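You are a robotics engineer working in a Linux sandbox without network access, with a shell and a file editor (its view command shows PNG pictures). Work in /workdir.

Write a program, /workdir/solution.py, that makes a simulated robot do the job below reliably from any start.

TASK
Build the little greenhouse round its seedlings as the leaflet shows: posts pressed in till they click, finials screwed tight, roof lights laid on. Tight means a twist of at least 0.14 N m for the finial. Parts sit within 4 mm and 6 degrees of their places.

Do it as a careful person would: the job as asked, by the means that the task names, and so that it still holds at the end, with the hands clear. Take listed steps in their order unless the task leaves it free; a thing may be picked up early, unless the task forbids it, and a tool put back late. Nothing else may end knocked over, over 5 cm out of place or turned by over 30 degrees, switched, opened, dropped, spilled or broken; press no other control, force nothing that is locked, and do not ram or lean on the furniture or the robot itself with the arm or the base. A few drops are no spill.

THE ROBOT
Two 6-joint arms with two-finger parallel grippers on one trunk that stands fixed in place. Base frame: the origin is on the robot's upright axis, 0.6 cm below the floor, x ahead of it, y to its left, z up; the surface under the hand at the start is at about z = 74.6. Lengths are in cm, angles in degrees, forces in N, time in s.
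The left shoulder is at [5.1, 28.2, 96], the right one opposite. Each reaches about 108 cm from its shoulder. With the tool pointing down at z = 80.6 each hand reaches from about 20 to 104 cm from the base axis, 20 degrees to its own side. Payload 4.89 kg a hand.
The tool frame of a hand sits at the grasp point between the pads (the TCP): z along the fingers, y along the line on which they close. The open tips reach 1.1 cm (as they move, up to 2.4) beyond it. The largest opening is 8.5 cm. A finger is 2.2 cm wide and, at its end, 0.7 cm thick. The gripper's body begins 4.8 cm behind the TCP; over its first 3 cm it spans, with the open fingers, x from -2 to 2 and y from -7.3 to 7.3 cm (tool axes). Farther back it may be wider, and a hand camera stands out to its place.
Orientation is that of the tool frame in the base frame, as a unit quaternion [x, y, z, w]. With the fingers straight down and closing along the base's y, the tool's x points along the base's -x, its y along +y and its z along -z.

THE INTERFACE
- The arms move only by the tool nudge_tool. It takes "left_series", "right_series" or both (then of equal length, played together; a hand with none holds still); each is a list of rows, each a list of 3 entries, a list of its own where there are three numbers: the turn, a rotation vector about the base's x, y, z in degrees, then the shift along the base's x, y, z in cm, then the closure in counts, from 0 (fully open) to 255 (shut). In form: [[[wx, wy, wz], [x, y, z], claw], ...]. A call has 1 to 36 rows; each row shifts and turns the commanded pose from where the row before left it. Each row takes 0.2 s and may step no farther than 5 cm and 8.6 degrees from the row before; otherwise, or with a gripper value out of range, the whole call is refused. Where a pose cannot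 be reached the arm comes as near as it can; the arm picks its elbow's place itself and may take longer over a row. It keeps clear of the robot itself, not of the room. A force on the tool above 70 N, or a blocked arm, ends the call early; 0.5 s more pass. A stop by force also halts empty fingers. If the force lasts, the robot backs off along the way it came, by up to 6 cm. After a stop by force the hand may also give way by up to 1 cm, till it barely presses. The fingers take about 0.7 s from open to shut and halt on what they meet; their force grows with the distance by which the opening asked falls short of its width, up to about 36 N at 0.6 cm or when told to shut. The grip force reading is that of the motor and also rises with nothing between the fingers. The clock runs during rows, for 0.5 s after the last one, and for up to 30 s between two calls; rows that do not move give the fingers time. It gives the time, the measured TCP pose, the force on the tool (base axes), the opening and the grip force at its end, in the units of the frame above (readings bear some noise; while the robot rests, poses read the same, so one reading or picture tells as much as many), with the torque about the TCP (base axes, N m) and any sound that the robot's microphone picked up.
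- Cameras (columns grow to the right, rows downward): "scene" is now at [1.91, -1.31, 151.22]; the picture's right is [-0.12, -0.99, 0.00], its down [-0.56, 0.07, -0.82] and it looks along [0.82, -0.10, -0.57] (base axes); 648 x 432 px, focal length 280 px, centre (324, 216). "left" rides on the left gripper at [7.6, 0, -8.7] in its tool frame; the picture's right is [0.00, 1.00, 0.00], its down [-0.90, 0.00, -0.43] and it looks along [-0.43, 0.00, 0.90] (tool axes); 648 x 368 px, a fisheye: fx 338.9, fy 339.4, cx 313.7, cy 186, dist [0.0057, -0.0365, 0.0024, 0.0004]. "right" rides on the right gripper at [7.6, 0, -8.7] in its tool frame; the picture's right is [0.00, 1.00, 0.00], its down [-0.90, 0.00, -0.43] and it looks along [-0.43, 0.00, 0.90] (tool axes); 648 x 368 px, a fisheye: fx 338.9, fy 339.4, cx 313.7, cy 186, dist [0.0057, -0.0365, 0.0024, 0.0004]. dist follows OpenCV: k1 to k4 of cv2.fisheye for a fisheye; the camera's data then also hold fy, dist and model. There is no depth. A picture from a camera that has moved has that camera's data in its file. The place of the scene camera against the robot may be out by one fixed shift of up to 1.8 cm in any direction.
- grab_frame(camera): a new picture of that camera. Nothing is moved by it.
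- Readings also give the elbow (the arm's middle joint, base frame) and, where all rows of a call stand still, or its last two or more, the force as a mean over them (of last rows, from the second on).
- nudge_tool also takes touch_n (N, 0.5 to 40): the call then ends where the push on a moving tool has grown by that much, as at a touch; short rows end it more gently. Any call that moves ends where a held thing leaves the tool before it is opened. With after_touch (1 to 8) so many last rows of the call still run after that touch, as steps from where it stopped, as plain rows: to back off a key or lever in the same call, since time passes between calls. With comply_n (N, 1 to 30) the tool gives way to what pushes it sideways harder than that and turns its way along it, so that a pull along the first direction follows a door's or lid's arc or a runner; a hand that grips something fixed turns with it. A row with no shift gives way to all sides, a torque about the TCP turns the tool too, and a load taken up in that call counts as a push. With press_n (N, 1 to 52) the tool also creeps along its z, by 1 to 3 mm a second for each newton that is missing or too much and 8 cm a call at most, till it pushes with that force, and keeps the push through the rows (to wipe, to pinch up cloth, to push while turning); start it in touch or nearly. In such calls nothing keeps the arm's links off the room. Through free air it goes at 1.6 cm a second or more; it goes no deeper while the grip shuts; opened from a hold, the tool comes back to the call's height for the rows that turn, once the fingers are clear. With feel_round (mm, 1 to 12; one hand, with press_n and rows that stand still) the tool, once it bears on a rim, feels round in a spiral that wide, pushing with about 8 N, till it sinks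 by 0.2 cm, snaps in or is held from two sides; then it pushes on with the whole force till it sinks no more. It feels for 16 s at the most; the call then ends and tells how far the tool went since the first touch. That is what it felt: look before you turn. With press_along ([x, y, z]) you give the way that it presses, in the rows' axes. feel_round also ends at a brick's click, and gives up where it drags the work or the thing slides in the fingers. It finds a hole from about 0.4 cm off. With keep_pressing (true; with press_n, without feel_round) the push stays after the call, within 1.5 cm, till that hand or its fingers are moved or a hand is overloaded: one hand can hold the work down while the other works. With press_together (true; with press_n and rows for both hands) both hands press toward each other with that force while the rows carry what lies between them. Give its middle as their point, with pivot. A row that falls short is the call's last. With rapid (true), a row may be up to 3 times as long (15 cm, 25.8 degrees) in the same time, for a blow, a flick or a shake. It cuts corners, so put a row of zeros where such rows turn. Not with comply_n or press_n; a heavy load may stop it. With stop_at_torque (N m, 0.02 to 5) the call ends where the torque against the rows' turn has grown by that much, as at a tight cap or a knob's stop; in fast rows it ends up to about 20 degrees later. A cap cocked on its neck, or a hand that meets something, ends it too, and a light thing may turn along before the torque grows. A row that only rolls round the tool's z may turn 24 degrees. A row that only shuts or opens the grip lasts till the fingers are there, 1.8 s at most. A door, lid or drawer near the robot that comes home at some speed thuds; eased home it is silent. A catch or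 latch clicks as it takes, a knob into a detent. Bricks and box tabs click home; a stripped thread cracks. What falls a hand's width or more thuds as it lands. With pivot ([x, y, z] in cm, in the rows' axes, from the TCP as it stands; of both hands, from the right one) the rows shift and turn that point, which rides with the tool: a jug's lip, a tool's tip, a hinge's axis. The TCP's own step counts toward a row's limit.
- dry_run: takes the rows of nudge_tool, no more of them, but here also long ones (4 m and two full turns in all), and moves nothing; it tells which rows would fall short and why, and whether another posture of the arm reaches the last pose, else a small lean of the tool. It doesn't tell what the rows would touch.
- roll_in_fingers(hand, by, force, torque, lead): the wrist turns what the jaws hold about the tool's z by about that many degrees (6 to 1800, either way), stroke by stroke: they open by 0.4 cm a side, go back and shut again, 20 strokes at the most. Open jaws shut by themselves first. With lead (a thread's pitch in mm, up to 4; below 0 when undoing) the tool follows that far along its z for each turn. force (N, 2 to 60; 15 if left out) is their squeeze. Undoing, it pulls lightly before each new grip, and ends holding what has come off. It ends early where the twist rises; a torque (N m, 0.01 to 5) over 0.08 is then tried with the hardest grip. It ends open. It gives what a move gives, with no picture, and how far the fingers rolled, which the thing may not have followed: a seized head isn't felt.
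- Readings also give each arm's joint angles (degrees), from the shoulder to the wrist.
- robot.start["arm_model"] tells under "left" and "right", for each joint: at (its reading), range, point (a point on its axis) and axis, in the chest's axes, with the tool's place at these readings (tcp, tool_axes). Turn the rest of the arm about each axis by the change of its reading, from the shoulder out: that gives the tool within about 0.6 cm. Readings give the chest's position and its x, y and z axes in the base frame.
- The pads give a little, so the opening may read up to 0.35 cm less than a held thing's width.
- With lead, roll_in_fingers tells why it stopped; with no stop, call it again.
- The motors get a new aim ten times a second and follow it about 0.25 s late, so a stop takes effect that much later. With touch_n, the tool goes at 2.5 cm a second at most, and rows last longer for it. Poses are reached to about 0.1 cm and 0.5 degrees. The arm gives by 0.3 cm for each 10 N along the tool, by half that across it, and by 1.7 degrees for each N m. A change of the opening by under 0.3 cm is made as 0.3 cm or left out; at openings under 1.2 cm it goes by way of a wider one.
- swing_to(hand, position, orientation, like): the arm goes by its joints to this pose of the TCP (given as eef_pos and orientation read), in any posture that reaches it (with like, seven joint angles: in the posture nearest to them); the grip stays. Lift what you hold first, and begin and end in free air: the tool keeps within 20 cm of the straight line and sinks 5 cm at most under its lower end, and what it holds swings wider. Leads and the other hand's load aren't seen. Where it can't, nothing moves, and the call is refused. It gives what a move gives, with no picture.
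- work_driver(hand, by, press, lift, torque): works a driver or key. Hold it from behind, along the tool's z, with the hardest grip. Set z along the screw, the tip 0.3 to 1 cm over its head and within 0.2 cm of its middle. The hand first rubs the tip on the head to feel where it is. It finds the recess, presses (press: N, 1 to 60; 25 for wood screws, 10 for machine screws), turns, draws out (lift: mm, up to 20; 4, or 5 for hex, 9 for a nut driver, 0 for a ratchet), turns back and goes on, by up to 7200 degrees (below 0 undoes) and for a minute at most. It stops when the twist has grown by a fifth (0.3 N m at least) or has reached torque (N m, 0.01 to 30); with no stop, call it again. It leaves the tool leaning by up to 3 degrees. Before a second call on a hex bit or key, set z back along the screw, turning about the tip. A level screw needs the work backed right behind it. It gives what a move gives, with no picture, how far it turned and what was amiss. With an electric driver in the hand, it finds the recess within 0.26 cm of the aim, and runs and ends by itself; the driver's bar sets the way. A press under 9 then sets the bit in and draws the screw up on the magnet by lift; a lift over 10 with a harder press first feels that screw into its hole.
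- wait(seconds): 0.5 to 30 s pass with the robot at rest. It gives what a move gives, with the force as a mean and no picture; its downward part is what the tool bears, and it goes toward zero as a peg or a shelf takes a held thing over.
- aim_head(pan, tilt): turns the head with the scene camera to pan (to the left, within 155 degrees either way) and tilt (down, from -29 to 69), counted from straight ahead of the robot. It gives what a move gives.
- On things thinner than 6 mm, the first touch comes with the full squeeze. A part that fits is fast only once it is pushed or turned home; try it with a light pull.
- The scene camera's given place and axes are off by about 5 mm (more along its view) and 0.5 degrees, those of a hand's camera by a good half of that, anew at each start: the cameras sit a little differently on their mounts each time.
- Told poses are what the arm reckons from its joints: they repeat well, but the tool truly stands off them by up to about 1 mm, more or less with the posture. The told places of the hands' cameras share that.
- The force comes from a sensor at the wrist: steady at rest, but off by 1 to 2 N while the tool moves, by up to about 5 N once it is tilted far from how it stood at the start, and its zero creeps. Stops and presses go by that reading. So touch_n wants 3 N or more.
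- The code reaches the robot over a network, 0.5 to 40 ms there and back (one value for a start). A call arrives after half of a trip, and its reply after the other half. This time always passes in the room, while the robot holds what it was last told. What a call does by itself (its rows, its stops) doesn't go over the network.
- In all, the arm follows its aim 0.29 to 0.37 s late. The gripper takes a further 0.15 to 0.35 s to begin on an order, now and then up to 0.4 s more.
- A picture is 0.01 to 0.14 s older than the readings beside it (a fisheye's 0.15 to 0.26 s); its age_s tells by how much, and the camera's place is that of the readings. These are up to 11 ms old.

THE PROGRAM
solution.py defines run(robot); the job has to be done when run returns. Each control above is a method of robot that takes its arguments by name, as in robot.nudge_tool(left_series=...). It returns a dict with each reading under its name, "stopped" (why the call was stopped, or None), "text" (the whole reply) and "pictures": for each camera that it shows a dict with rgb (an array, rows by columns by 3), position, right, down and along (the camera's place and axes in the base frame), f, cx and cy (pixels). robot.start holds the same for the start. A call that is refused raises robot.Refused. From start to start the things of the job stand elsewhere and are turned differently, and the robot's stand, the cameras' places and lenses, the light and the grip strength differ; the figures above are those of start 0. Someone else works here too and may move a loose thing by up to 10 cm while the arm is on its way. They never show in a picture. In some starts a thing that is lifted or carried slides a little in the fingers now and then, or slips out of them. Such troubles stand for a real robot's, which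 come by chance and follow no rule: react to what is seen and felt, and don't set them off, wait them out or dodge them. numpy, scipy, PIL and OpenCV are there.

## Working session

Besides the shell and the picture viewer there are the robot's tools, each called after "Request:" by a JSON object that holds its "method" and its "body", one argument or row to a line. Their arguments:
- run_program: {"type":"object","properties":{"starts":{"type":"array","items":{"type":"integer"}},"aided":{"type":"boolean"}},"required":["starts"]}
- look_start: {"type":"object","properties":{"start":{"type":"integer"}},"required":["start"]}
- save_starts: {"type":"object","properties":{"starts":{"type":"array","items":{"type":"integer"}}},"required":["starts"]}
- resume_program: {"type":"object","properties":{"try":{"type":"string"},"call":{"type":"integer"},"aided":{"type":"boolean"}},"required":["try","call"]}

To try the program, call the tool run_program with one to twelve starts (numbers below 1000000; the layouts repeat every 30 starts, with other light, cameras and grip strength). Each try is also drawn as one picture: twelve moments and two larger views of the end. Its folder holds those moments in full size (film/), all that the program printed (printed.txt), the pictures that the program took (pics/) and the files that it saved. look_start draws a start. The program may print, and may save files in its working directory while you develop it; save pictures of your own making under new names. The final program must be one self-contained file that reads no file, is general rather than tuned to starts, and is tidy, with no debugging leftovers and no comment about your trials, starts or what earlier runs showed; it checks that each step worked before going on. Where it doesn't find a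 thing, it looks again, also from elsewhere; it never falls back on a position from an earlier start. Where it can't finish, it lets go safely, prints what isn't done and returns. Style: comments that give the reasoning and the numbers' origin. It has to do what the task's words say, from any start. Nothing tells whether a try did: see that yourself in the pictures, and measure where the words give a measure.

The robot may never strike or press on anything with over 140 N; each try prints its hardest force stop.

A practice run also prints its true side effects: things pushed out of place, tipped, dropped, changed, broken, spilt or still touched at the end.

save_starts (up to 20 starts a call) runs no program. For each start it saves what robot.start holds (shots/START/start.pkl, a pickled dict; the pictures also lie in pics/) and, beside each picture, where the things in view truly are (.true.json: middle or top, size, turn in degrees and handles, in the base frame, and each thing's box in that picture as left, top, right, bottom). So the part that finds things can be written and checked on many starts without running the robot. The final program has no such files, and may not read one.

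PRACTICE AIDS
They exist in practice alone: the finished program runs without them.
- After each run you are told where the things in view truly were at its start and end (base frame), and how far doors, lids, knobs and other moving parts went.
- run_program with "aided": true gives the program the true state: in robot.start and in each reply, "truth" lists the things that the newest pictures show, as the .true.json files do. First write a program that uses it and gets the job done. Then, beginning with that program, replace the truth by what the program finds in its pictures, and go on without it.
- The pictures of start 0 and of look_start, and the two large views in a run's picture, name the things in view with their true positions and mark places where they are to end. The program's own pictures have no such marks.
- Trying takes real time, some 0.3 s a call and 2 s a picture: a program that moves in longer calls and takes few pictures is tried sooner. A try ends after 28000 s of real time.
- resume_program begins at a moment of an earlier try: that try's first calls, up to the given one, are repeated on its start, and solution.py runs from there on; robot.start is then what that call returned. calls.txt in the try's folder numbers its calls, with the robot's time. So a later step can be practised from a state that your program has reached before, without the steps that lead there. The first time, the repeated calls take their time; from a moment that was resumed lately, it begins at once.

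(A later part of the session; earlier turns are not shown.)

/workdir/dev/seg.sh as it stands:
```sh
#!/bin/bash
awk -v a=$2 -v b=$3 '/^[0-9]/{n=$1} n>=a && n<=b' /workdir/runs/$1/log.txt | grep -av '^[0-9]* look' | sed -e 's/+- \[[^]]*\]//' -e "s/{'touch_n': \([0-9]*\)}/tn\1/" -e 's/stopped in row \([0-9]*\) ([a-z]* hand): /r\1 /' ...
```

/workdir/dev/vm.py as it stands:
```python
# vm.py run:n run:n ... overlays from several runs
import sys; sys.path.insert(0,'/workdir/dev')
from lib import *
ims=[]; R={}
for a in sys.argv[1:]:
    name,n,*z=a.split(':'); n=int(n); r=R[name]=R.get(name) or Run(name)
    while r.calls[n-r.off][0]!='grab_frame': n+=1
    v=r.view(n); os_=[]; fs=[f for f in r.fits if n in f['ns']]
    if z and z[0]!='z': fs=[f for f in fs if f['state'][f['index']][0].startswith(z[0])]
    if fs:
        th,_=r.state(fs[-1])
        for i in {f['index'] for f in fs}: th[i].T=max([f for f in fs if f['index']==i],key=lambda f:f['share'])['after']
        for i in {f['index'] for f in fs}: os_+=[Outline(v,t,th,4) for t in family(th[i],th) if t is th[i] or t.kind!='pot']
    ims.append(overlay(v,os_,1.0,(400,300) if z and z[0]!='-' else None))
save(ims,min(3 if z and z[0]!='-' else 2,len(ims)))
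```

```bash
cd /workdir && dev/seg.sh 027_start252 271 400 170 | grep -av '^ *[0-9]* l 1 ' | cut -c1-150
```

```text
271 l 3 [-0.18 -0.63 -1.76] 255 p [62.72 -5.84 88.34] F [0.2 0.6 0.1] w 1.8
272 l 14 [-0. -0.01 -2. ] 255 tn4 p [62.75 -5.8 86.44] F [-0.6 1.0 3.2] w 1.8
273 l 2 [-0.08 0.62 1.1 ] 255 p [62.7 -5.25 87.4] F [-0.2 0.0 0.1] w 1.8
 fit 274 post held [-0.11 0.03 -0. -0.06 3.66 -0. ] 0.54/0.45 of 75
 fit 274 post held [0.23 0.01 0.01 0.05 6.01 -0.07] 0.92/0.88 of 62
 fit 274 plinth [-0.05 0.01 0. 0. 0. -0.07] 0.80/0.67 of 113
276 l 7 [-0.01 0.01 -1.02] 255 tn4 p [62.47 -5.21 86.45] F [-0.5 0.4 0.6] w 1.8
277 l 8 [-0.02 0.01 -1.09] 255 tn4 p [62.47 -5.21 86.45] F [-0.2 0.5 0.7] w 1.8 r3 TOUCH
height 0.5870294170274093
278 l 5 [-0.02 0.01 -1.39] 255 tn10 p [62.44 -5.2 86.44] F [0.0 0.6 -0.1] w 1.8 r4 TOUCH
279 l 2 [0. 0. 0.] 255 {'press_n': 8 'feel_round': 3 'press_along': [0 0 -1]} p [62.25 -5.46 86.21] F [1.3 4.4 7.9] w 1.8 the left tool went since the
280 l 2 [0. 0. 0.5] 255 p [62.13 -5.55 86.37] F [0.3 0.1 0.1] w 1.8
281 l 10 [0. 0. -2.] 255 tn6 p [62.13 -5.55 86.23] F [-0.1 0.4 0.9] w 1.8 r4 TOUCH
height 0.36869720348454393
282 l 4 [0.35 0.34 3.83] 255 p [62.5 -5.25 90.02] F [-0.6 0.9 -0.6] w 1.8
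 fit 283 post held [-0.03 -0.01 0.01 0.06 1.2 0.01] 0.31/0.16 of 64
 fit 283 post held [-0.17 0. -0.21 0.06 2.4 0. ] 0.45/0.39 of 71
 fit 283 post held [-0.04 -0.01 -0.01 0.05 2.65 0.02] 0.49/0.39 of 78
 fit 283 post held [0.02 0. 0.07 0.03 2.16 0. ] 0.45/0.38 of 73
 fit 283 post held [-0. 0. 0. 0.09 0.85 0.01] 0.37/0.15 of 71
 fit 283 post held [0.27 -0.04 0.31 0.22 8.95 -0.14] 0.91/0.86 of 69
 fit 283 plinth [-0.03 0.01 0. 0. 0. -0.08] 0.92/0.88 of 108
284 l 3 [-0.1 -0.56 -1.88] 255 p [62.38 -5.78 88.19] F [-0.5 0.3 0.1] w 1.8
285 l 14 [0.01 -0.03 -2.05] 255 tn4 p [62.38 -5.78 86.18] F [-0.7 0.2 3.0] w 1.8
286 l 2 [-0.04 0.65 1.16] 255 p [62.3 -5.13 87.18] F [-0.6 0.2 -0.1] w 1.8
 fit 287 post held [-0.17 0. -0. -0.02 3.78 -0. ] 0.42/0.34 of 71
 fit 287 post held [0.41 -0.06 0.01 0.51 8.43 -0.09] 0.65/0.51 of 71
 fit 287 plinth [0.02 -0.05 0. 0. 0. 0.17] 0.67/0.47 of 115
 fit 287 plinth [0.02 -0.05 0. 0. 0. 0.18] 0.67/0.46 of 115
292 l 7 [0.02 -0.05 -0.95] 255 tn4 p [62.25 -5.24 86.43] F [-0.4 0.4 0.8] w 1.8
293 l 8 [-0.03 0.05 -1.06] 255 tn4 p [62.26 -5.25 86.19] F [0.1 0.6 0.4] w 1.8 r6 TOUCH
height 0.3221018799428066
294 l 4 [-0.04 0.06 -1.12] 255 tn10 p [62.26 -5.2 86.18] F [-0.4 0.1 0.9] w 1.8 r4 TOUCH
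295 l 2 [0. 0. 0.] 255 {'press_n': 8 'feel_round': 3 'press_along': [0 0 -1]} p [62.41 -5.34 85.96] F [0.8 6.0 8.7] w 1.8 the left tool went since the
296 l 2 [0. 0. 0.5] 255 p [62.34 -5.47 86.09] F [-0.5 0.2 -0.3] w 1.8
297 l 10 [0. 0. -2.] 255 tn6 p [62.29 -5.5 85.98] F [-0.2 0.6 0.5] w 1.8 r4 TOUCH
height 0.11665390544465026
298 l 14 [0. 0. -3.5] 255 tn22 p [62.38 -5.53 83.67] F [-0.2 0.4 0.8] w 1.8 r14 TOUCH
299 l 14 [0. 0. -3.5] 255 tn32 p [62.42 -5.57 82.57] F [0.8 0.0 3.1] w 1.8 r13 TOUCH
300 l 14 [0. 0. -3.5] 255 tn40 p [62.41 -5.57 82.54] F [0.1 0.5 5.7] w 1.8 r10 TOUCH
301 l 6 [0. 0. 4.5] 255 p [62.35 -5.44 87.02] F [-0.3 0.7 -0.7] w 1.8
!! the post does not click; trying again
302 wait r 0 {'seconds': 0.5} p [37.93 -31.99 105.92] F [-0.2 -0.5 1.0] w 8.52
>> put_down [75.49 35.11 75.53]|-88 post rack[75.81 27.35 73.83]
303 l 21 [13.11 39.88 0.86] 255 p [75.39 34.33 87.92] F [-0.4 0.2 0.4] w 1.8
305 l 4 [-0.07 -0.02 -1.88] 255 tn4 p [75.37 34.44 85.43] F [-0.4 0.5 0.4] w 1.8
306 l 8 [0.08 0. -1.06] 255 tn4 p [75.45 34.5 84.45] F [-0.1 0.2 0.5] w 1.8
>> let_go post rack[75.81 27.35 73.83]
308 l 4 [0. 0. 4.5] 171 p [75.45 34.5 88.91] F [-0.1 0.2 0.1] w 2.81
>> install post [-9.8 -6.3 2.4]|0
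>> grasp post[75.74 29.85 75.53] left tilt 0 cost 0.4
309 l 25 [0.29 -4.65 4.07] 159 p [75.62 29.82 93.03] F [-0.3 0.6 -0.1] w 3.19
 fit 310 post [-0.07 -0.02 0. -0.29 0.08 -0.03] 0.87/0.85 of 72
311 l 3 [0.06 0.06 -3.55] 159 p [75.75 29.89 89.42] F [-0.4 0.2 0.5] w 3.19
 fit 312 post [-0.04 0.04 0. -0.27 0.17 0. ] 0.93/0.90 of 74
313 l 2 [-0.08 0.07 0.06] 159 p [75.68 29.92 89.45] F [-0.2 0.3 0.2] w 3.19
314 l 12 [-0.01 0.04 -4.47] 159 tn4 p [75.71 29.95 85.08] F [0.1 0.4 0.3] w 3.19
316 l 5 [-0.04 -0.09 4.5 ] 255 p [75.57 29.86 89.55] F [-0.4 0.6 -0.2] w 1.8
>> insert [-9.8 -6.3 2.4]|180
317 l 18 [-12.77 -35.08 0.72] 255 p [62.84 -5.26 90.34] F [0.1 0.4 0.3] w 1.8
 fit 318 post held [0.04 -0. 0.04 0.04 0.33 -0.01] 0.92/0.91 of 61
 fit 318 plinth [0.06 0.04 0. 0. 0. -0.18] 0.93/0.91 of 134
319 l 3 [-0.01 -0.56 -1.71] 255 p [62.9 -5.78 88.59] F [-0.1 0.7 0.7] w 1.8
320 l 14 [-0.08 -0.04 -1.96] 255 tn4 p [62.79 -5.78 86.86] F [-0.9 -0.1 1.3] w 1.8 r14 TOUCH
gauge post -0.36920982169831684
321 l 2 [-0.02 0.63 0.6 ] 255 p [62.73 -5.14 87.48] F [0.0 0.4 -0.3] w 1.8
 fit 322 post held [-0.3 -0. -0. 0.05 -0.62 -0.01] 0.89/0.83 of 73
 fit 322 plinth [-0.02 -0.05 0. 0. 0. 0.28] 0.75/0.59 of 101
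 fit 322 plinth [-0.02 -0.05 0. 0. 0. 0.29] 0.75/0.58 of 101
324 l 7 [0.03 -0.04 -1. ] 255 tn4 p [63.06 -5.25 86.88] F [0.0 0.1 0.5] w 1.8 r6 TOUCH
height 1.2199982234791662
325 l 7 [0.02 0.04 -2.02] 255 tn10 p [63.07 -5.26 86.88] F [-0.7 0.1 1.2] w 1.8 r4 TOUCH
326 l 2 [0. 0. 0.] 255 {'press_n': 8 'feel_round': 3 'press_along': [0 0 -1]} p [62.97 -4.89 85.71] F [0.0 -0.1 1.8] w 1.8 the left tool went since th
327 l 2 [0. 0. 0.5] 255 p [62.95 -4.9 86.21] F [-0.5 0.4 -0.2] w 1.8
328 l 10 [0. 0. -2.] 255 tn6 p [62.96 -4.89 85.72] F [-0.1 -0.2 1.5] w 1.8 r5 TOUCH
height 0.060481945273267
329 l 14 [0. 0. -3.5] 255 tn22 p [63.1 -4.97 83.13] F [-0.9 -0.6 18.9] w 1.8 heard: snap
>> let_go plinth[71.98 1.89 74.07]
331 l 4 [0. 0. 4.5] 171 p [62.98 -4.93 86.7] F [-0.1 0.4 0.3] w 2.81
## checkpoint 331 w
>> install post [-9.8 6.3 2.4]|0
>> grasp post[75.49 35.11 75.53] left tilt 10 cost 0.9
332 l 16 [12.36 39.81 6.43] 159 p [75.35 34.96 93.15] F [-0.1 -0.4 0.5] w 3.19
 fit 333 post [0.01 0.03 0. -0.02 0. -0.01] 0.05/0.01 of 75
 fit 333 post [0.01 0.06 0. -0.04 0.01 -0.03] 0.05/0.00 of 75
!! the post is not where it was; trying again
>> find_again post[75.49 35.11 75.53]
334 l 8 [-2.72 0.09 14.76] 0 p [72.61 35.02 107.96] F [-0.1 0.0 0.3] w 8.52
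336 l 8 [-8.78 12.03 -0.05] 0 p [63.84 47.11 107.91] F [-0.1 0.0 0.7] w 8.52
338 l 12 [15.39 -24.06 0. ] 0 p [79.19 23.01 107.93] F [0.2 0.1 0.7] w 8.52
 fit 335 short pane [0.08 -0.02 0. -0.46 -0.38 -0.16] 0.95/0.88 of 304
 fit 335 short pane [0.02 -0.03 0. -0.62 0.08 -0.3 ] 0.93/0.88 of 234
 fit 335 gable [-0.01 0.04 0. 0. 0. 0.31] 0.93/0.92 of 402
 fit 335 post [0.03 0. 0. 0.04 0.11 -0. ] 0.00/0.02 of 201
 fit 335 post [-0.33 0.56 0. -0.43 -0.35 -0.24] 0.02/0.00 of 220
 fit 335 post rack [0.09 0.29 0. 0. 0. -1. ] 0.12/0.10 of 94
seek post rack 0.638343 0.12035853274466363
 fit 335 post rack [0.29 0.11 0. 0. 0. -1.42] 0.35/0.17 of 84
seek post rack 0.62603253 0.34947021970962533
 fit 335 post rack [0.19 -0.27 0. 0. 0. -1. ] 0.21/0.16 of 93
seek post rack 0.622065 0.2092893694984962
 fit 335 post rack [0.31 -0.06 0. 0. 0. -0.58] 0.29/0.13 of 62
seek post rack 0.61543995 0.29327120985146055
 fit 335 post rack [0.1 -0.72 0. 0. 0. -0.87] 0.26/0.22 of 56
seek post rack 0.60624206 0.2585824848703671
340 l 16 [-41.19 8.99 -1.93] 0 p [38.02 32.02 105.95] F [0.1 -0.6 0.7] w 8.52
341 r 17 [41.16 -23.61 1.99] 0 p [79.1 -55.62 107.86] F [-0.1 -0.4 0.2] w 8.52
343 r 8 [16.41 1.72 -2.98] 0 p [95.44 -53.88 104.9] F [0.5 1.4 0.5] w 8.52
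345 r 12 [-3.88 29.8 -0.02] 0 p [91.62 -24.12 104.85] F [0.6 0.9 0.9] w 8.52
347 r 7 [-12.53 -1.42 3.06] 0 p [79.09 -25.58 108.01] F [0.5 -0.6 0.3] w 8.52
349 r 15 [-41.09 -6.42 -2.01] 0 p [38.09 -32.1 105.93] F [0.5 -0.5 0.4] w 8.52
350 l 15 [36.63 -17.76 1.96] 0 p [74.62 14.26 107.83] F [-0.5 -0.2 0.1] w 8.52
352 l 8 [15.26 1.47 -1.82] 0 p [89.87 15.74 106.05] F [-0.4 -0.1 0.0] w 8.52
354 l 13 [-8.34 -31.95 -5.94] 0 p [81.6 -16.31 100.11] F [-1.6 0.4 1.0] w 8.52
356 l 7 [-11.72 -1.25 5.9 ] 0 p [69.84 -17.58 106.06] F [-0.4 0.0 0.5] w 8.52
seek post rack 0.77020526 0.14863764902454685
seek post rack 0.76996905 0.12462688990993707
seek post rack 0.7627381 0.15980008240212296
seek post rack 0.7523504 0.06813018350136771
seek post rack 0.7420097 0.12011840534689867
 fit 335 post [-0.13 -0.12 0. 0. 0. -0.45] 0.17/0.12 of 79
seek post 0.66776615 0.1737966374641603
 fit 335 post [0.23 -0.24 0. 0. 0. -0.83] 0.32/0.24 of 48
seek post 0.5835104 0.3210111098013645
 fit 335 post [-0.72 -0.11 0. 0. 0. -0.08] 0.11/0.10 of 133
seek post 0.45755115 0.11387531919459146
 fit 335 post [0.31 0.48 0. 0. 0. -0.05] 0.02/0.04 of 82
seek post 0.42391038 0.023089164945096195
 fit 335 post [-0.22 -0.35 0. 0. 0. -0.05] 0.10/0.09 of 47
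seek post 0.39737198 0.09930104939890601
 fit 335 post [0.11 0.13 -0.17 11.41 6.95 0.31] 0.59/0.54 of 214
fallen post 1.08322674070512 0.5851939024667946 [73.95 41.77 74.99] [-0.73 -0.67 -0.08]
 fit 335 post [-0.08 -0.14 -0.02 0.83 2.75 -0.18] 0.73/0.66 of 270
fallen post 1.0689691484677166 0.7338618140462011 [73.76 41.72 75.03] [-0.74 -0.67 -0.01]
 fit 335 post [-0.06 -0.15 -0.1 0.57 1.04 -0.23] 0.74/0.67 of 273
fallen post 1.0404122805837686 0.7377571069542872 [73.76 41.73 75.03] [-0.74 -0.67 -0. ]
 fit 335 post [-0.17 0.23 -0.09 -7.89 -7.34 -2.24] 0.77/0.65 of 171
fallen post 1.0398346329337949 0.7698221168575565 [73.78 41.83 75.44] [-0.73 -0.68 -0.08]
 fit 335 post [-0.42 -0.39 0.05 0.08 -1.37 -2.23] 0.88/0.81 of 229
fallen post 0.9992792002301266 0.883004520356042 [73.44 41.42 75.1 ] [0.74 0.67 0.05]
 fit 335 post [0.27 0.07 -0.16 -8.06 -4.38 -0.25] 0.74/0.66 of 252
fallen post 0.997606785486345 0.7435266040343925 [73.79 41.72 75.02] [-0.74 -0.67 0. ]
 fit 335 post [0.08 0.3 -0.87 -4.68 -7.59 -0.11] 0.78/0.72 of 216
fallen post 0.9804724710877145 0.7830085798657346 [73.81 41.71 75.03] [-0.74 -0.67 -0. ]
 fit 335 post [0. 0.07 -0.32 4.22 11.53 -1.53] 0.86/0.78 of 200
fallen post 0.9779156246588352 0.8585633804072115 [73.44 41.46 75.22] [0.74 0.67 0.05]
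 fit 335 post [0.2 -0.22 -0.81 -12.23 1.89 -5.61] 0.85/0.72 of 143
fallen post 0.9667891896366346 0.8474840181248869 [73.41 41.52 75.43] [0.73 0.68 0.07]
 fit 335 post [-0.15 0.28 0.14 -3.43 -6.39 -0.81] 0.76/0.66 of 168
fallen post 0.9542232390225959 0.763074712959918 [73.77 41.83 75.39] [-0.73 -0.68 -0.06]
 fit 335 post [0.08 0.14 -0.73 -7.05 5.72 0.11] 0.76/0.68 of 238
fallen post 0.9501199683719546 0.7592504052246716 [73.75 41.7 75.12] [-0.74 -0.67 -0.03]
 fit 335 post [0.52 0.57 -0.43 4.65 7.61 -0.42] 0.65/0.59 of 190
fallen post 0.9110972822639961 0.6455535515679822 [73.76 41.59 74.92] [-0.74 -0.67 -0.03]
358 l 21 [4.09 59. -11.67] 0 p [74.01 41.5 94.34] F [-0.3 -0.3 0.0] w 8.52
360 l 7 [-6.1 11.92 0.05] 0 p [67.89 53.45 94.33] F [0.5 -0.2 0.3] w 8.52
362 l 11 [10.55 -24.03 0.06] 0 p [78.47 29.4 94.44] F [-0.5 0.8 0.5] w 8.52
 fit 359 post [0.05 -0.1 -0.14 2.84 1.38 -0.03] 0.89/0.83 of 177
fallen post 1.1318298403034812 0.8934533019388446 [73.49 41.44 75.08] [0.74 0.67 0.05]
 fit 359 post [0.12 0.02 -0.08 7.5 8.35 -0.32] 0.88/0.84 of 180
fallen post 1.1231822425520435 0.8780453097354248 [73.49 41.44 75.07] [0.74 0.67 0.05]
 fit 359 post [0.01 -0.01 -0.02 4.91 4.83 -0.17] 0.80/0.66 of 195
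fallen post 1.1202074180893076 0.7979934874427684 [73.8 41.72 75.09] [-0.75 -0.67 -0.05]
 fit 359 post [-0.11 -0.2 -0.08 -2.37 -1.52 -1.52] 0.76/0.71 of 179
fallen post 1.1198214675731173 0.7571330762604869 [73.37 41.52 75.29] [0.75 0.66 0.03]
 fit 359 post [-0.01 0. -0.07 7.76 9.09 -0.6 ] 0.84/0.74 of 193
fallen post 1.1160817528409828 0.8406299696531383 [73.81 41.73 75.09] [-0.75 -0.66 -0.04]
 fit 359 post [-0.1 -0.16 -0.1 -0.66 2.85 -2.87] 0.75/0.72 of 179
fallen post 1.1139048900668636 0.7454963301396298 [73.38 41.51 75.27] [0.75 0.66 0.03]
 fit 359 post [-0.08 -0.22 -0.23 -4.75 0.11 -2.09] 0.73/0.71 of 180
fallen post 1.1093615801491314 0.7310957477802166 [73.37 41.53 75.3 ] [0.75 0.66 0.04]
 fit 359 post [0.19 -0.13 -0.54 7.62 5.91 -0.88] 0.53/0.41 of 193
fallen post 1.107818701265277 0.5328060725352769 [74.06 41.58 74.64] [-0.74 -0.67 -0.05]
 fit 359 post [0.2 -0.1 -0.62 6.14 4.65 -0.9 ] 0.55/0.42 of 193
fallen post 1.1065726813570442 0.5479444073239477 [74.06 41.56 74.63] [-0.74 -0.67 -0.06]
 fit 359 post [-0.3 0.28 0.16 0.02 -4.17 2.64] 0.63/0.59 of 192
fallen post 1.1053781660163942 0.6335665600166461 [73.7 41.86 75.38] [-0.74 -0.67 -0.06]
 fit 359 post [-0.07 -0.22 -0.15 -4.92 -2.07 -4.71] 0.70/0.67 of 177
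fallen post 1.103261069858167 0.6957393753294225 [73.38 41.54 75.32] [0.75 0.66 0.05]
 fit 359 post [-0.07 -0.2 -0.25 -6.31 -1.89 -4.04] 0.70/0.67 of 177
fallen post 1.0983177869608431 0.6958650499433587 [73.37 41.54 75.34] [0.74 0.67 0.06]
>> install post [-9.8 6.3 2.4]|0
>> set_aside post[69.92 38.24 74.73] [71.98 1.89 74.07]|5 
>> grasp post[69.92 38.24 74.73] left tilt 0 cost 2.5
364 l 9 [-4.83 12.17 -9.01] 159 p [73.68 41.6 85.43] F [0.1 -0.2 0.5] w 3.19
 fit 365 post [0.13 0.1 0. 0.48 -0.4 -0.14] 0.80/0.86 of 52
366 l 2 [0.08 0.04 -3.45] 159 p [73.71 41.62 82.02] F [0.1 -0.3 0.7] w 3.19
 fit 367 post [-0.1 -0.1 0. 0.07 -0.04 -0.29] 0.63/0.70 of 50
 fit 367 post [-0.11 -0.09 0. 2.53 -1.4 0.02] 0.87/0.80 of 41
368 l 2 [-0.13 -0.19 0.19] 159 p [73.58 41.48 82.25] F [-0.2 0.1 0.7] w 3.19
369 l 12 [0. -0.05 -4.54] 159 tn4 p [73.62 41.49 77.62] F [-0.9 0.1 0.9] w 3.19
372 l 5 [0. 0. 4.5] 255 p [73.61 41.41 82.21] F [0.2 -0.1 0.2] w 1.84
>> put_down [60.08 37.24 74.73]|-176
373 l 8 [-8.55 -3.87 -1.77] 255 p [65.0 37.53 80.44] F [-0.1 0.0 0.3] w 1.84
375 l 4 [-0.07 -0.06 -1.97] 255 tn4 p [65.0 37.48 77.97] F [0.1 0.0 0.9] w 1.84
376 l 7 [0.06 0.06 -1.03] 255 tn4 p [65.1 37.61 77.31] F [0.1 0.1 0.8] w 1.8 r7 TOUCH
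>> let_go 
378 l 4 [0. 0. 4.5] 171 p [65.01 37.59 81.78] F [-0.3 0.0 -0.6] w 2.81
>> find_again post[60.08 37.24 74.73]
379 l 11 [-3. -0.06 26.13] 0 p [61.97 37.5 107.93] F [-0.2 0.0 0.4] w 8.52
381 l 8 [-8.76 12.03 -0.02] 0 p [53.22 49.56 107.96] F [-0.2 -0.2 0.4] w 8.52
383 l 12 [15.39 -24.03 -0.05] 0 p [68.64 25.52 107.85] F [-0.7 -0.1 0.3] w 8.52
 fit 380 gable [-0.02 0.02 0. 0. 0. 0.05] 0.90/0.88 of 404
 fit 380 gable [0.04 -0.05 0. 0. 0. -0.43] 0.82/0.76 of 470
 fit 380 post [0.01 0.01 0.09 1.02 1.12 -0.1 ] 0.87/0.84 of 233
>> grasp post[60.08 37.25 74.73] left tilt -40 cost 8.6
385 l 11 [0.22 12.25 -23.14] 159 p [68.91 37.76 84.75] F [1.1 0.8 1.9] w 3.17
 fit 386 post [0.03 0.03 0. -0.01 -0.04 -0.16] 1.00/1.00 of 52
387 l 3 [-0.02 0.02 -3.53] 159 p [68.89 37.76 81.2] F [0.7 0.8 1.8] w 3.17
 fit 388 post [0.01 -0.01 0. -0. -0.08 0.14] 0.88/0.66 of 52
389 l 2 [0.01 0.03 0.03] 159 p [68.89 37.85 81.22] F [1.2 0.7 2.0] w 3.17
390 l 12 [0.01 -0.06 -4.49] 159 tn4 p [68.91 37.79 76.81] F [1.1 1.4 2.8] w 3.17
392 l 5 [0. 0. 4.5] 255 p [68.89 37.8 81.32] F [0.9 1.1 1.5] w 1.8
>> insert [-9.8 6.3 2.4]|180
393 l 23 [-9.18 -30.67 8.24] 255 p [59.64 7.13 89.54] F [-2.7 0.5 2.0] w 1.8
 fit 394 post held [0.03 -0.05 -0.15 -0.05 -0.18 -0. ] 0.80/0.83 of 50
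 fit 394 plinth [-0.21 0.31 0. 0. 0. -0.64] 0.70/0.59 of 159
 fit 394 plinth [-0.22 0.31 0. 0. 0. -0.65] 0.70/0.55 of 159
395 l 2 [-0.08 -0.18 -1.43] 255 p [59.59 6.93 88.12] F [-1.3 0.5 2.1] w 1.8
396 l 14 [-0.04 0.02 -2.01] 255 tn4 p [59.57 6.98 86.4] F [-1.7 1.0 2.8] w 1.8 r14 TOUCH
gauge post -0.31340511102014257
397 l 2 [-0.06 0.65 0.6 ] 255 p [59.51 7.6 86.97] F [-1.6 0.3 1.4] w 1.8
 fit 398 post held [-0.15 0. -0. 0.02 2.68 -0. ] 0.78/0.87 of 53
 fit 398 post held [-0.05 -0. -0.02 0.06 3.37 0.01] 0.70/0.79 of 54
 fit 398 plinth [-0.1 0.08 0. 0. 0. 0.34] 0.73/0.60 of 127
 fit 398 plinth [-0.11 0.08 0. 0. 0. 0.36] 0.72/0.58 of 127
400 l 7 [-0.01 -0. -0.99] 255 tn4 p [59.48 7.67 86.29] F [-2.1 1.3 2.9] w 1.8 r7 TOUCH
height 1.1267514892468142
```

```bash
cd /workdir && dev/seg.sh 027_start252 401 450 170 | grep -av '^ *[0-9]* l 1 ' | cut -c1-150 | head -70; python dev/vm.py 027_start252:322:z 027_start252:394:z 027_start252:398:z 027_start252:407:z 027_start252:411:z 027_start252:388:z
```

```text
401 l 7 [-0.01 -0.03 -1.93] 255 tn10 p [59.43 7.65 86.28] F [-2.1 0.9 2.5] w 1.8 r4 TOUCH
402 l 2 [0. 0. 0.] 255 {'press_n': 8 'feel_round': 3 'press_along': [0 0 -1]} p [59.65 7.68 86.01] F [-4.1 1.1 11.2] w 1.8 the left tool went since th
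403 l 2 [0. 0. 0.5] 255 p [59.74 7.64 86.23] F [-2.2 0.8 1.2] w 1.8
404 l 10 [0. 0. -2.] 255 tn6 p [59.72 7.66 86.02] F [-1.7 0.9 2.7] w 1.8 r4 TOUCH
height 0.8536737096831928
405 l 4 [-0.22 -0.03 3.34] 255 p [59.49 7.66 89.34] F [-2.0 0.9 1.3] w 1.8
 fit 406 post held [-0.07 -0.02 -0.1 0.01 1.4 -0. ] 0.89/0.85 of 49
 fit 406 plinth [0.12 -0.03 0. 0. 0. -0.38] 0.61/0.45 of 135
 fit 406 plinth [0.13 -0.04 0. 0. 0. -0.41] 0.63/0.48 of 135
407 l 3 [0.15 -0.64 -1.47] 255 p [59.63 7.02 87.85] F [-1.9 1.1 1.8] w 1.8
408 l 14 [-0. 0.01 -1.98] 255 tn4 p [59.66 7.02 86.1] F [-2.0 0.8 5.4] w 1.8
409 l 2 [-0.08 0.68 0.97] 255 p [59.59 7.69 86.92] F [-2.1 0.6 1.4] w 1.8
 fit 410 post held [-0.12 0.01 -0. 0. 2.32 0. ] 0.75/0.83 of 52
 fit 410 post held [0.26 0.02 -0.01 -0.2 5.02 -0.03] 0.84/0.82 of 52
 fit 410 plinth [-0.15 0.09 0. 0. 0. 0.36] 0.60/0.41 of 123
 fit 410 plinth [-0.15 0.11 0. 0. 0. 0.42] 0.60/0.38 of 124
412 l 7 [-0.03 0.01 -0.96] 255 tn4 p [59.45 7.66 86.05] F [-1.4 0.7 2.8] w 1.8 r7 TOUCH
height 0.88558580022287
413 l 6 [-0.03 0.04 -1.69] 255 tn10 p [59.39 7.69 86.04] F [-2.0 0.9 2.7] w 1.8 r3 TOUCH
414 l 2 [0. 0. 0.] 255 {'press_n': 8 'feel_round': 3 'press_along': [0 0 -1]} p [59.62 7.68 85.8] F [-2.3 1.9 8.8] w 1.8 the left tool went since the 
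415 l 2 [0. 0. 0.5] 255 p [59.63 7.68 86.01] F [-1.9 0.5 1.1] w 1.8
416 l 10 [0. 0. -2.] 255 tn6 p [59.62 7.67 85.83] F [-1.6 1.1 1.6] w 1.8 r4 TOUCH
height 0.6650211763003142
417 l 4 [-0.17 0.02 3.53] 255 p [59.52 7.72 89.33] F [-1.6 0.6 1.2] w 1.8
 fit 418 post held [-0.04 -0.01 -0.08 -0.05 0.74 -0.01] 0.52/0.36 of 50
 fit 418 post held [0.03 -0.01 0.11 -0.05 -0.44 -0.01] 0.54/0.36 of 49
 fit 418 post held [0.08 -0. 0.28 -0.08 -1.47 -0.01] 0.57/0.41 of 50
 fit 418 post held [-0.01 0. -0.01 -0.01 0.07 -0. ] 0.35/0.07 of 51
 fit 418 post held [-0. 0.01 -0. -0.01 0.02 0. ] 0.37/0.10 of 49
 fit 418 post held [-0.12 0.02 0.21 -0.22 3.96 -0.03] 0.81/0.84 of 45
 fit 418 plinth [0.09 -0.07 0. 0. 0. -0.27] 0.64/0.54 of 135
 fit 418 plinth [0.1 -0.08 0. 0. 0. -0.29] 0.65/0.53 of 134
419 l 3 [0.07 -0.74 -1.81] 255 p [59.54 6.94 87.51] F [-1.6 1.0 2.3] w 1.8
420 l 14 [0.04 0.05 -1.99] 255 tn4 p [59.52 6.94 85.74] F [-1.4 0.3 2.5] w 1.8 r14 TOUCH
gauge post -0.3820729826877851
421 l 2 [0.02 0.73 0.6 ] 255 p [59.6 7.69 86.36] F [-1.5 0.3 1.4] w 1.8
 fit 422 post held [-0.23 0. -0.01 0. 3.35 0. ] 0.60/0.71 of 52
 fit 422 post held [-0.14 0. -0.02 -0. 4.24 0.03] 0.57/0.68 of 52
 fit 422 plinth [-0.13 0.06 0. 0. 0. 0.31] 0.49/0.32 of 121
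 fit 422 plinth [-0.14 0.07 0. 0. 0. 0.3 ] 0.48/0.28 of 121
424 l 7 [-0. 0.05 -1. ] 255 tn4 p [59.56 7.64 85.62] F [-1.6 0.5 2.8] w 1.8 r5 TOUCH
height 1.1239809638899771
425 l 7 [-0.01 0.04 -1.92] 255 tn10 p [59.51 7.63 85.62] F [-2.4 0.8 2.8] w 1.8 r3 TOUCH
426 l 2 [0. 0. 0.] 255 {'press_n': 8 'feel_round': 3 'press_along': [0 0 -1]} p [59.66 7.66 85.4] F [-2.7 0.7 10.0] w 1.8 the left tool went since the
427 l 2 [0. 0. 0.5] 255 p [59.68 7.72 85.6] F [-2.0 0.6 1.9] w 1.8
428 l 10 [0. 0. -2.] 255 tn6 p [59.67 7.7 85.39] F [-1.5 0.5 3.4] w 1.8 r4 TOUCH
height 0.8957455508596155
429 l 4 [-0.09 -0.03 3.31] 255 p [59.62 7.67 88.7] F [-2.0 0.5 1.6] w 1.8
!! the post does not go in; trying again
430 wait r 0 {'seconds': 0.5} p [38.09 -32.04 105.93] F [0.3 -0.6 0.5] w 8.52
>> put_down [60.12 37.27 74.73]|174 
431 l 23 [8.43 30.1 -9.1 ] 255 p [67.99 37.79 79.6] F [0.7 0.6 1.3] w 1.8
433 l 5 [-0.07 0.01 -2. ] 255 tn4 p [68.02 37.73 77.12] F [1.2 1.1 2.2] w 1.8
434 l 7 [0.03 0.04 -1.03] 255 tn4 p [68.08 37.73 76.75] F [0.8 0.6 2.8] w 1.8 r5 TOUCH
>> let_go 
436 l 4 [0. 0. 4.5] 171 p [68.07 37.75 81.26] F [0.8 1.1 1.6] w 2.81
>> install post [-9.8 6.3 2.4]|0
>> grasp post[60.12 37.27 74.73] left tilt -50 cost 9.1
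437 l 6 [1.13 0.06 3.3 ] 159 p [69.18 37.83 84.52] F [0.8 1.1 2.8] w 3.19
 fit 438 post [-0.01 0.02 0. 0.01 -0.13 -0.46] 0.98/0.94 of 50
439 l 2 [0.02 -0.07 -3.44] 159 p [69.19 37.78 81.1] F [0.9 1.3 3.5] w 3.19
 fit 440 post [-0.05 0.05 0. -0. -0.12 0.05] 0.93/0.77 of 50
441 l 2 [-0.05 0.03 0. ] 159 p [69.2 37.82 81.13] F [1.5 1.0 2.5] w 3.19
442 l 12 [-0.06 -0.01 -4.53] 159 tn4 p [69.14 37.79 76.51] F [1.5 1.1 3.4] w 3.19
444 l 5 [0. 0. 4.5] 255 p [69.14 37.79 81.04] F [0.8 1.4 2.0] w 1.8
>> insert [-9.8 6.3 2.4]|180
445 l 23 [-9.43 -30.14 8.81] 255 p [59.79 7.73 89.9] F [-1.6 0.5 1.1] w 1.8
 fit 446 post held [0.06 -0.01 -0.06 0.04 -0.42 -0. ] 0.88/0.85 of 53
 fit 446 plinth [0.14 -0.05 0. 0. 0. -0.29] 0.69/0.50 of 168
 fit 446 plinth [0.14 -0.05 0. 0. 0. -0.29] 0.69/0.49 of 168
```

View /workdir/view/m.png

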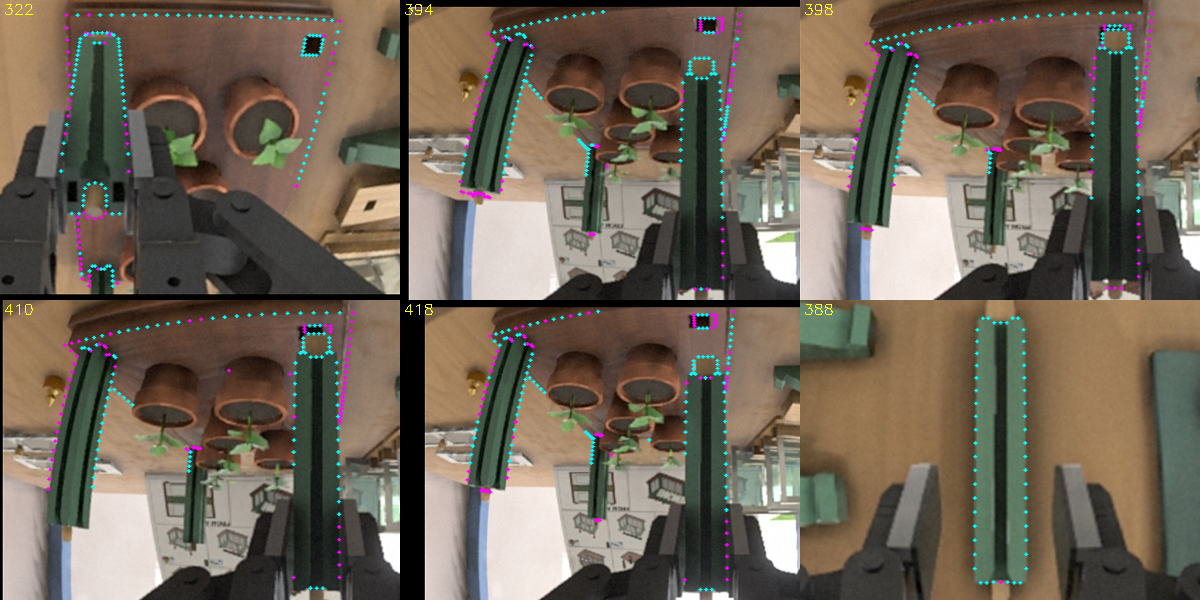

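```bash
cd /workdir && cat src/40_search.py; sed -n 1,60p dev/lib.py
```

```text
# ---------------------------------------------------------------- finding things by their colour

CELL = 0.4
TELLING_PAINT = {'leaflet': 'paper', 'plinth': 'red', 'pot': 'leaf', 'finial': 'brass',
                 'mat': 'green', 'post rack': 'green', 'post': 'green', 'gable': 'green', 'beam': 'green',
                 'pane rack': 'white', 'long pane': 'white', 'short pane': 'white', 'roof light': 'white'}


def likeness(view, paint):
    """For each pixel: how much it looks like the paint, and whether the fingers leave it free."""
    light, red, yellow = np.moveaxis(view.image / TRUST, -1, 0)
    pale = ramp(abs(red), 0.17, 0.11) * ramp(yellow, 0.22, 0.14)
    like = {'table': ramp(red, 0.1, 0.16) * ramp(yellow - red, -0.07, -0.02) * ramp(yellow - red, 0.26, 0.2),
            'red': ramp(red - yellow, 0.02, 0.08) * ramp(red, 0.15, 0.22) * ramp(light, 3.8, 4.1),
            'green': ramp(red, 0.05, -0.1) * ramp(yellow, 0.5, 0.4) * ramp(yellow, 0, 0.06),
            'leaf': ramp(red, 0, -0.15) * ramp(yellow, 0.36, 0.46),
            'brass': ramp(yellow - red, 0.18, 0.3) * ramp(red, -0.05, 0.03),
            'white': pale * ramp(light, 4.85, 5.15),
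            'paper': pale * ramp(light, 4.2, 4.5)}[paint]
    free = np.ones(like.shape, np.float32)
    points = view.fingers.shape.edges[:, :3]
    for side in BOTH:
        pixels = view.project(apply(view.fingers.T, points[side * points[:, 1] > 0]))
        cv2.fillConvexPoly(free, cv2.convexHull(pixels.astype(np.int32)), 0)
    return np.dstack([like * free, free]).astype(np.float32)


def layers(views, paint, xs, ys, heights):
    """For each height, a map of how much the views agree that this paint is there."""
    likes, result = [likeness(view, paint) for view in views], {}
    for z in heights:
        points = np.stack(np.meshgrid(xs, ys, z, indexing='ij'), -1)[:, :, 0]
        total = np.zeros((len(xs), len(ys), 2))
        for view, like in zip(views, likes):
            pixels = view.project(points)
            weight = view.shows(pixels) * (40 / norm(points - view.T[:3, 3], axis=-1)) ** 4
            total += cv2.remap(like, pixels.astype(np.float32), None, cv2.INTER_LINEAR) * weight[..., None]
        result[z] = (total[..., 0] / (total[..., 1] + 1e-3)).astype(np.float32)
    return result


def pattern(things):
    """The paint of things that stand at the origin, and points just inside and just outside it."""
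    paint = TELLING_PAINT[things[0].kind]
    size = max(norm(apply(t.T, t.shape.corners)[:, :2], axis=1).max() for t in things) + 2
    axis = np.arange(-size, size, CELL)
    eye = np.array([0, 0, 2000.0])
    rays = unit(np.stack(np.meshgrid(axis, axis, 0, indexing='ij'), -1).reshape(-1, 3) - eye)
    depth, seen = (a.reshape(len(axis), -1) for a in cast(things, eye, rays))
    inside = seen == PAINTS.index(paint)
    distance, nearest = ndimage.distance_transform_edt(~inside, CELL, return_indices=True)
    points = eye + rays.reshape(len(axis), -1, 3) * depth[tuple(nearest)][..., None]
    unknown = np.isfinite(depth) & (seen == PAINTS.index('other'))
    random = np.random.default_rng(0)
    return paint, [random.permutation(points[mask])[:120] for mask in (
        inside & (ndimage.distance_transform_edt(inside | unknown, CELL) < 1.3),
        (distance > 0.7) & (distance < 1.3) & ~unknown)]


def candidates(views, paint, sets, centre, span, yaws):
    """Where within `span` of `centre` a pattern shows, the best first: (score from 0 to 1, pose)."""
    points = np.vstack(sets)
    weights = np.concatenate([np.full(len(s), sign / len(s), np.float32) for s, sign in zip(sets, (1, -1))])
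    heights = centre[2] + np.round(points[:, 2] * 2) / 2
    cells = [np.rint(apply(upright(yaw=yaw), points)[:, :2] / CELL).astype(int) for yaw in yaws]
    low, high = np.min(cells, (0, 1)), np.max(cells, (0, 1))
    half = np.ceil(np.array(span) / CELL).astype(int)
    xs, ys = (centre[k] + CELL * np.arange(low[k] - half[k], high[k] + half[k] + 1) for k in (0, 1))
    maps = layers(views, paint, xs, ys, set(heights))
    scores = np.zeros((len(yaws), *(2 * half + 1)), np.float32)
    for score, offsets in zip(scores, cells):
        for (i, j), z, weight in zip(offsets - low, heights, weights):
            score += weight * maps[z][i:i + score.shape[0], j:j + score.shape[1]]
    best = scores.max(0)
    peaks = np.argwhere((best == ndimage.maximum_filter(best, 7)) & (best > 0.12))
    return [(best[i, j], upright(*(centre[:2] + CELL * ([i, j] - half)), centre[2], yaws[scores[:, i, j].argmax()]))
            for i, j in sorted(peaks, key=lambda p: -best[tuple(p)])[:30]]


class Scene:
    """What is known to be on the table."""

    def __init__(self):
        self.table = Thing('table')
        self.things = [self.table]

    @property
    def level(self):
        return self.table.T[2, 3]

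    def all(self, kind):
        return [t for t in self.things if t.kind == kind]

    def others(self, *things):
        return [t for t in self.things if t not in things and t.parent not in things]

    def without(self, *things):
        rest = copy.copy(self)
        rest.things = self.others(*things)
        return rest

    def on_table(self, points, margin=0):
        return (apply(inv(self.table.T), points)[..., :2] > margin).all(-1) & (
            apply(inv(self.table.T), points)[..., 0] < 66 - margin)

    def find_table(self, views, level):
        """By its front edge and its right end."""
        sets = [np.array([(d, y, 0) for y in range(2, 112, 2)] + [(x, d, 0) for x in range(2, 50)]) for d in (0.6, -0.6)]
        found = candidates(views, 'table', sets, np.array([60, -70, level]), (22, 35), np.arange(-15, 15, 0.5))
        if not found or found[0][0] < 0.4:
            return False
        self.table.T = found[0][1]
        return True

    def find_plinth(self, views):
        """The plinth tells the table's height. Its outline only matches well once the cameras are calibrated on it."""
        plinth = Thing('plinth')
        self.things.append(plinth)
        for _, plinth.T in candidates(views, *pattern([plinth]), *self.area(plinth, None), np.arange(0, 180, 3))[:1]:
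            refit(plinth, views, self.things, (0.3, 0.3, 0.8, 0, 0, 1.5))
            if self.find_table(views, plinth.T[2, 3]) and self.calibrate(views).share > 0.6:
                return plinth

    def find_bystanders(self, views):
        for kind, middle in (('leaflet', (46, 64, 0)), ('mat', (24, 128, 0))):
            found = candidates(views, *pattern([Thing(kind)]), apply(self.table.T, middle), (15, 30),
                               yaw_of(self.table.T) + np.arange(-20, 21, 2))
            self.things += [Thing(kind, T) for score, T in found[:1] if score > 0.4]

    def calibrate(self, views):
        """Fits how the cameras sit on their mounts, the table's height and all places together."""
        hands = list(dict.fromkeys(view.hand for view in views))
        loose = [t for t in self.things if not t.parent and t is not self.table]
        table, starts = self.table.T, [t.T for t in loose]
        mounts = [hand.mount for hand in hands]

        def place(x):
            self.table.T = upright(z=x[0]) @ table
            threes = iter(x[1:].reshape(-1, 3))
            for hand, mount in zip(hands, mounts):
                hand.mount = mount @ pose(next(threes), next(threes))
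            for thing, start, (dx, dy, yaw) in zip(loose, starts, threes):
                thing.T = start @ upright(dx, dy, x[0], yaw)

        crisp = [t for t in self.things if t.kind not in ('table', 'leaflet', 'mat', 'pot', 'finial')]
        pairs = [(view, t) for view in views for t in [view.fingers, *crisp]]
        return align(pairs, self.things, place, [0.4] + [0.25] * 6 * len(hands) + [0.3, 0.3, 1] * len(loose))

    def follow(self, thing, views, spread, about=None, sags=()):
        """Measures a thing again, and says whether it is still about there. Unless it matches as if it had
        hardly moved, it is also tried lower by the `sags`, and with a wider spread."""
        before, best = thing.T, (0.45, None)
        for sag, scale, penalty in ((0, 1, 0), *[(sag, 1, 0.08) for sag in sags], (0, 4, 0.1)):
            thing.T = upright(z=-sag) @ before
            fit = refit(thing, views, self.things, scale * np.array(spread), about)
            best = max(best, (fit.share - penalty, thing.T), key=lambda b: b[0])
            if best[0] > 0.78:
                break
        thing.T = before if best[1] is None else best[1]
        return best[1] is not None

    def area(self, thing, within):
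        """The middle and half sides of the patch of table round a thing; without a limit, of all of it."""
        if within:
            return np.array([*thing.middle[:2], self.level]), np.array([within, within])
        return apply(self.table.T, (33, 64, 0)), np.array([42, 68])

    def seek(self, thing, views, within=None):
        """Looks for a thing that stands upright on the table, and says whether it is found."""
        centre, span = self.area(thing, within)
        centre[2] -= thing.shape.corners[:, 2].min()
        group, others, before, found = family(thing, self.things), self.others(thing), thing.T, []
        yaws = [0] if thing.kind in ('pot', 'finial') else np.arange(0, 360 if thing.kind == 'pane rack' else 180, 3)
        thing.T = np.eye(4)
        for score, T in candidates(views, *pattern(group), centre, span, yaws):
            thing.T = T
            feet = (apply(t.T, 0.7 * t.shape.edges[:, :3] + 0.3 * t.shape.middle) * (1, 1, 0) for t in group)
            taken = any(np.mean(gaps(others, foot + (0, 0, self.level + 0.2)) < 0) >= 0.25 for foot in feet)
            if len(found) < 5 and self.on_table(T[:3, 3]) and not taken:
                fit = refit(thing, views, self.things, (0.3, 0.3, 0, 0, 0, 1.5))
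                found.append((score * fit.share * (fit.share > 0.45), thing.T))
                log('seek', thing.kind, score, fit.share)
        quality, thing.T = max([(0.15, before)] + found, key=lambda f: f[0])
        return quality > 0.15

    def seek_fallen(self, part, views, within=None):
        """Looks for a part however it lies, and says whether it is found."""
        before, found = part.T, []
        for score, part.T in tumbled_poses(self, part, views, *self.area(part, within))[:12]:
            fit = refit(part, views, self.things, [0.3] * 3 + [25 / part.shape.radius] * 3, pose(part.middle))
            found.append((score * fit.share * (fit.share > 0.45), part.T))
            log('fallen', part.kind, score, fit.share, part.middle, part.T[:3, 2])
        quality, part.T = max([(0.1, before)] + found, key=lambda f: f[0])
        return quality > 0.1

    def add(self, kind, views):
        thing = Thing(kind)
        self.things += [thing] + [Thing(part, T, thing) for part, T in RACKS.get(kind, [])]
        if self.seek(thing, views):
            return thing
        self.things = self.others(thing)

import glob,pickle,json,os,sys,time
for _f in sorted(glob.glob('/workdir/src/*.py')): exec(compile(open(_f).read(),_f,'exec'))
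from PIL import Image
def log(*a): pass
for _k in list(SHAPES): SHAPES["junk "+_k]=SHAPES[_k]
np.set_printoptions(precision=3,suppress=True,linewidth=200)
class H:
    def __init__(s,name,mount=None): s.name=name; s.mount=np.eye(4) if mount is None else mount
def load(f,hands):
    d=pickle.load(open(f,'rb')); h=hands[d['hand']]; l=d['last']; n=d['hand']
    h.T=pose(l[n+'_eef_pos'],Rotation.from_quat(l[n+'_orientation']).as_rotvec(degrees=True)); h.width=l[n+'_width']
    v=View(d['pic'],h); v.d=d; v.name=f.split('/')[-1][:-4]; return v
def hands0(): return {'left':H('left',np.load('/workdir/dev/mL0.npy')),'right':H('right',np.load('/workdir/dev/mR0.npy'))}
def hands(): return {'left':H('left'),'right':H('right')}
def overlay(v,outlines,s=2,crop=None,gam=.75):
    im=(255*(v.rgb/255.)**gam).astype(np.uint8)
    os_=[o for o in outlines if o.view is v and len(o.points)]
    if crop and os_:
        P=np.vstack([o.pixels for o in os_]); c=(P.min(0)+P.max(0))/2; W,Hh=crop
        s=min(8,W/(np.ptp(P[:,0])+24),Hh/(np.ptp(P[:,1])+24)); off=np.array([W/2,Hh/2])-c*s
    elif crop: W,Hh=crop; s=W/648; off=np.zeros(2)
    else: W,Hh=int(648*s),int(368*s); off=np.zeros(2)
    im=cv2.warpAffine(im,np.array([[s,0,off[0]],[0,s,off[1]]]),(W,Hh),flags=cv2.INTER_CUBIC)
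    for o in os_:
        d=o.offsets(); w=(o.strength*np.exp(-.5*((o.places-d[:,None])/.8)**2)).max(1)
        for p,k in zip(v.project(apply(o.thing.T,o.points))*s+off,w):
            cv2.circle(im,(int(p[0]*16),int(p[1]*16)),20,(0,255,255) if k>.15 else (255,0,255),-1,cv2.LINE_AA,4)
    cv2.putText(im,getattr(v,'name',''),(3,14),0,.5,(255,255,0),1)
    return im
def save(ims,cols,f='/workdir/view/m.png'):
    Hh=max(i.shape[0] for i in ims);W=max(i.shape[1] for i in ims)
    ims=[np.pad(i,((0,Hh-i.shape[0]),(0,W-i.shape[1]),(0,0))) for i in ims]
    while len(ims)%cols: ims.append(ims[0]*0)
    Image.fromarray(np.vstack([np.hstack(ims[i:i+cols]) for i in range(0,len(ims),cols)])).save(f)
def truths(s):
    seen={}
    for f in glob.glob(f'/workdir/shots/{s}/pics/*.true.json'):
        for t in json.load(open(f))['things']: seen[(t['name'],tuple(np.round(t['centre'])))]=t
    for f in glob.glob(f'/workdir/runs/007_start{s}/S*.pkl'):
        for t in pickle.load(open(f,'rb'))['truth'] or []: seen[(t['name'],tuple(np.round(t['centre'])))]=t
    return list(seen.values())
from scipy.spatial import cKDTree
def shape_mode():
    """outline points follow a rebuilt shape"""
    def offsets(self):
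        if not len(self.points): return np.zeros(0)
        P=self.thing.shape.edges[:,:3]; d,i=cKDTree(P).query(self.points)
        Q=np.where((d<.03)[:,None],P[i],self.points)
        return dot(self.view.project(apply(self.thing.T,Q))-self.pixels,self.across)
    Outline.offsets=offsets
def flat(z): return Thing('table',upright(0,0,z),shape=Shape(box('table',(40,130),100,(-2,-.5))))
def wire(v,ths,crop=(660,400),gam=.75):
    im=(255*(v.rgb/255.)**gam).astype(np.uint8); L=[]
    for t in ths:
        e=t.shape.edges; s=e[:,:3]-apply(inv(t.T),v.T[:3,3]); e=e[(dot(s,e[:,6:9])<0)|(dot(s,e[:,9:12])<0)]
        L.append(v.project(apply(t.T,e[:,:3])))
    P=np.vstack(L); P=P[v.shows(P)]; c=(P.min(0)+P.max(0))/2; W,Hh=crop
    s=min(10,W/(np.ptp(P[:,0])+24),Hh/(np.ptp(P[:,1])+24)); off=np.array([W/2,Hh/2])-c*s
    im=cv2.warpAffine(im,np.array([[s,0,off[0]],[0,s,off[1]]]),(W,Hh),flags=cv2.INTER_CUBIC)
    for p in P*s+off: cv2.circle(im,(int(p[0]*16),int(p[1]*16)),16,(0,255,255),-1,cv2.LINE_AA,4)
```

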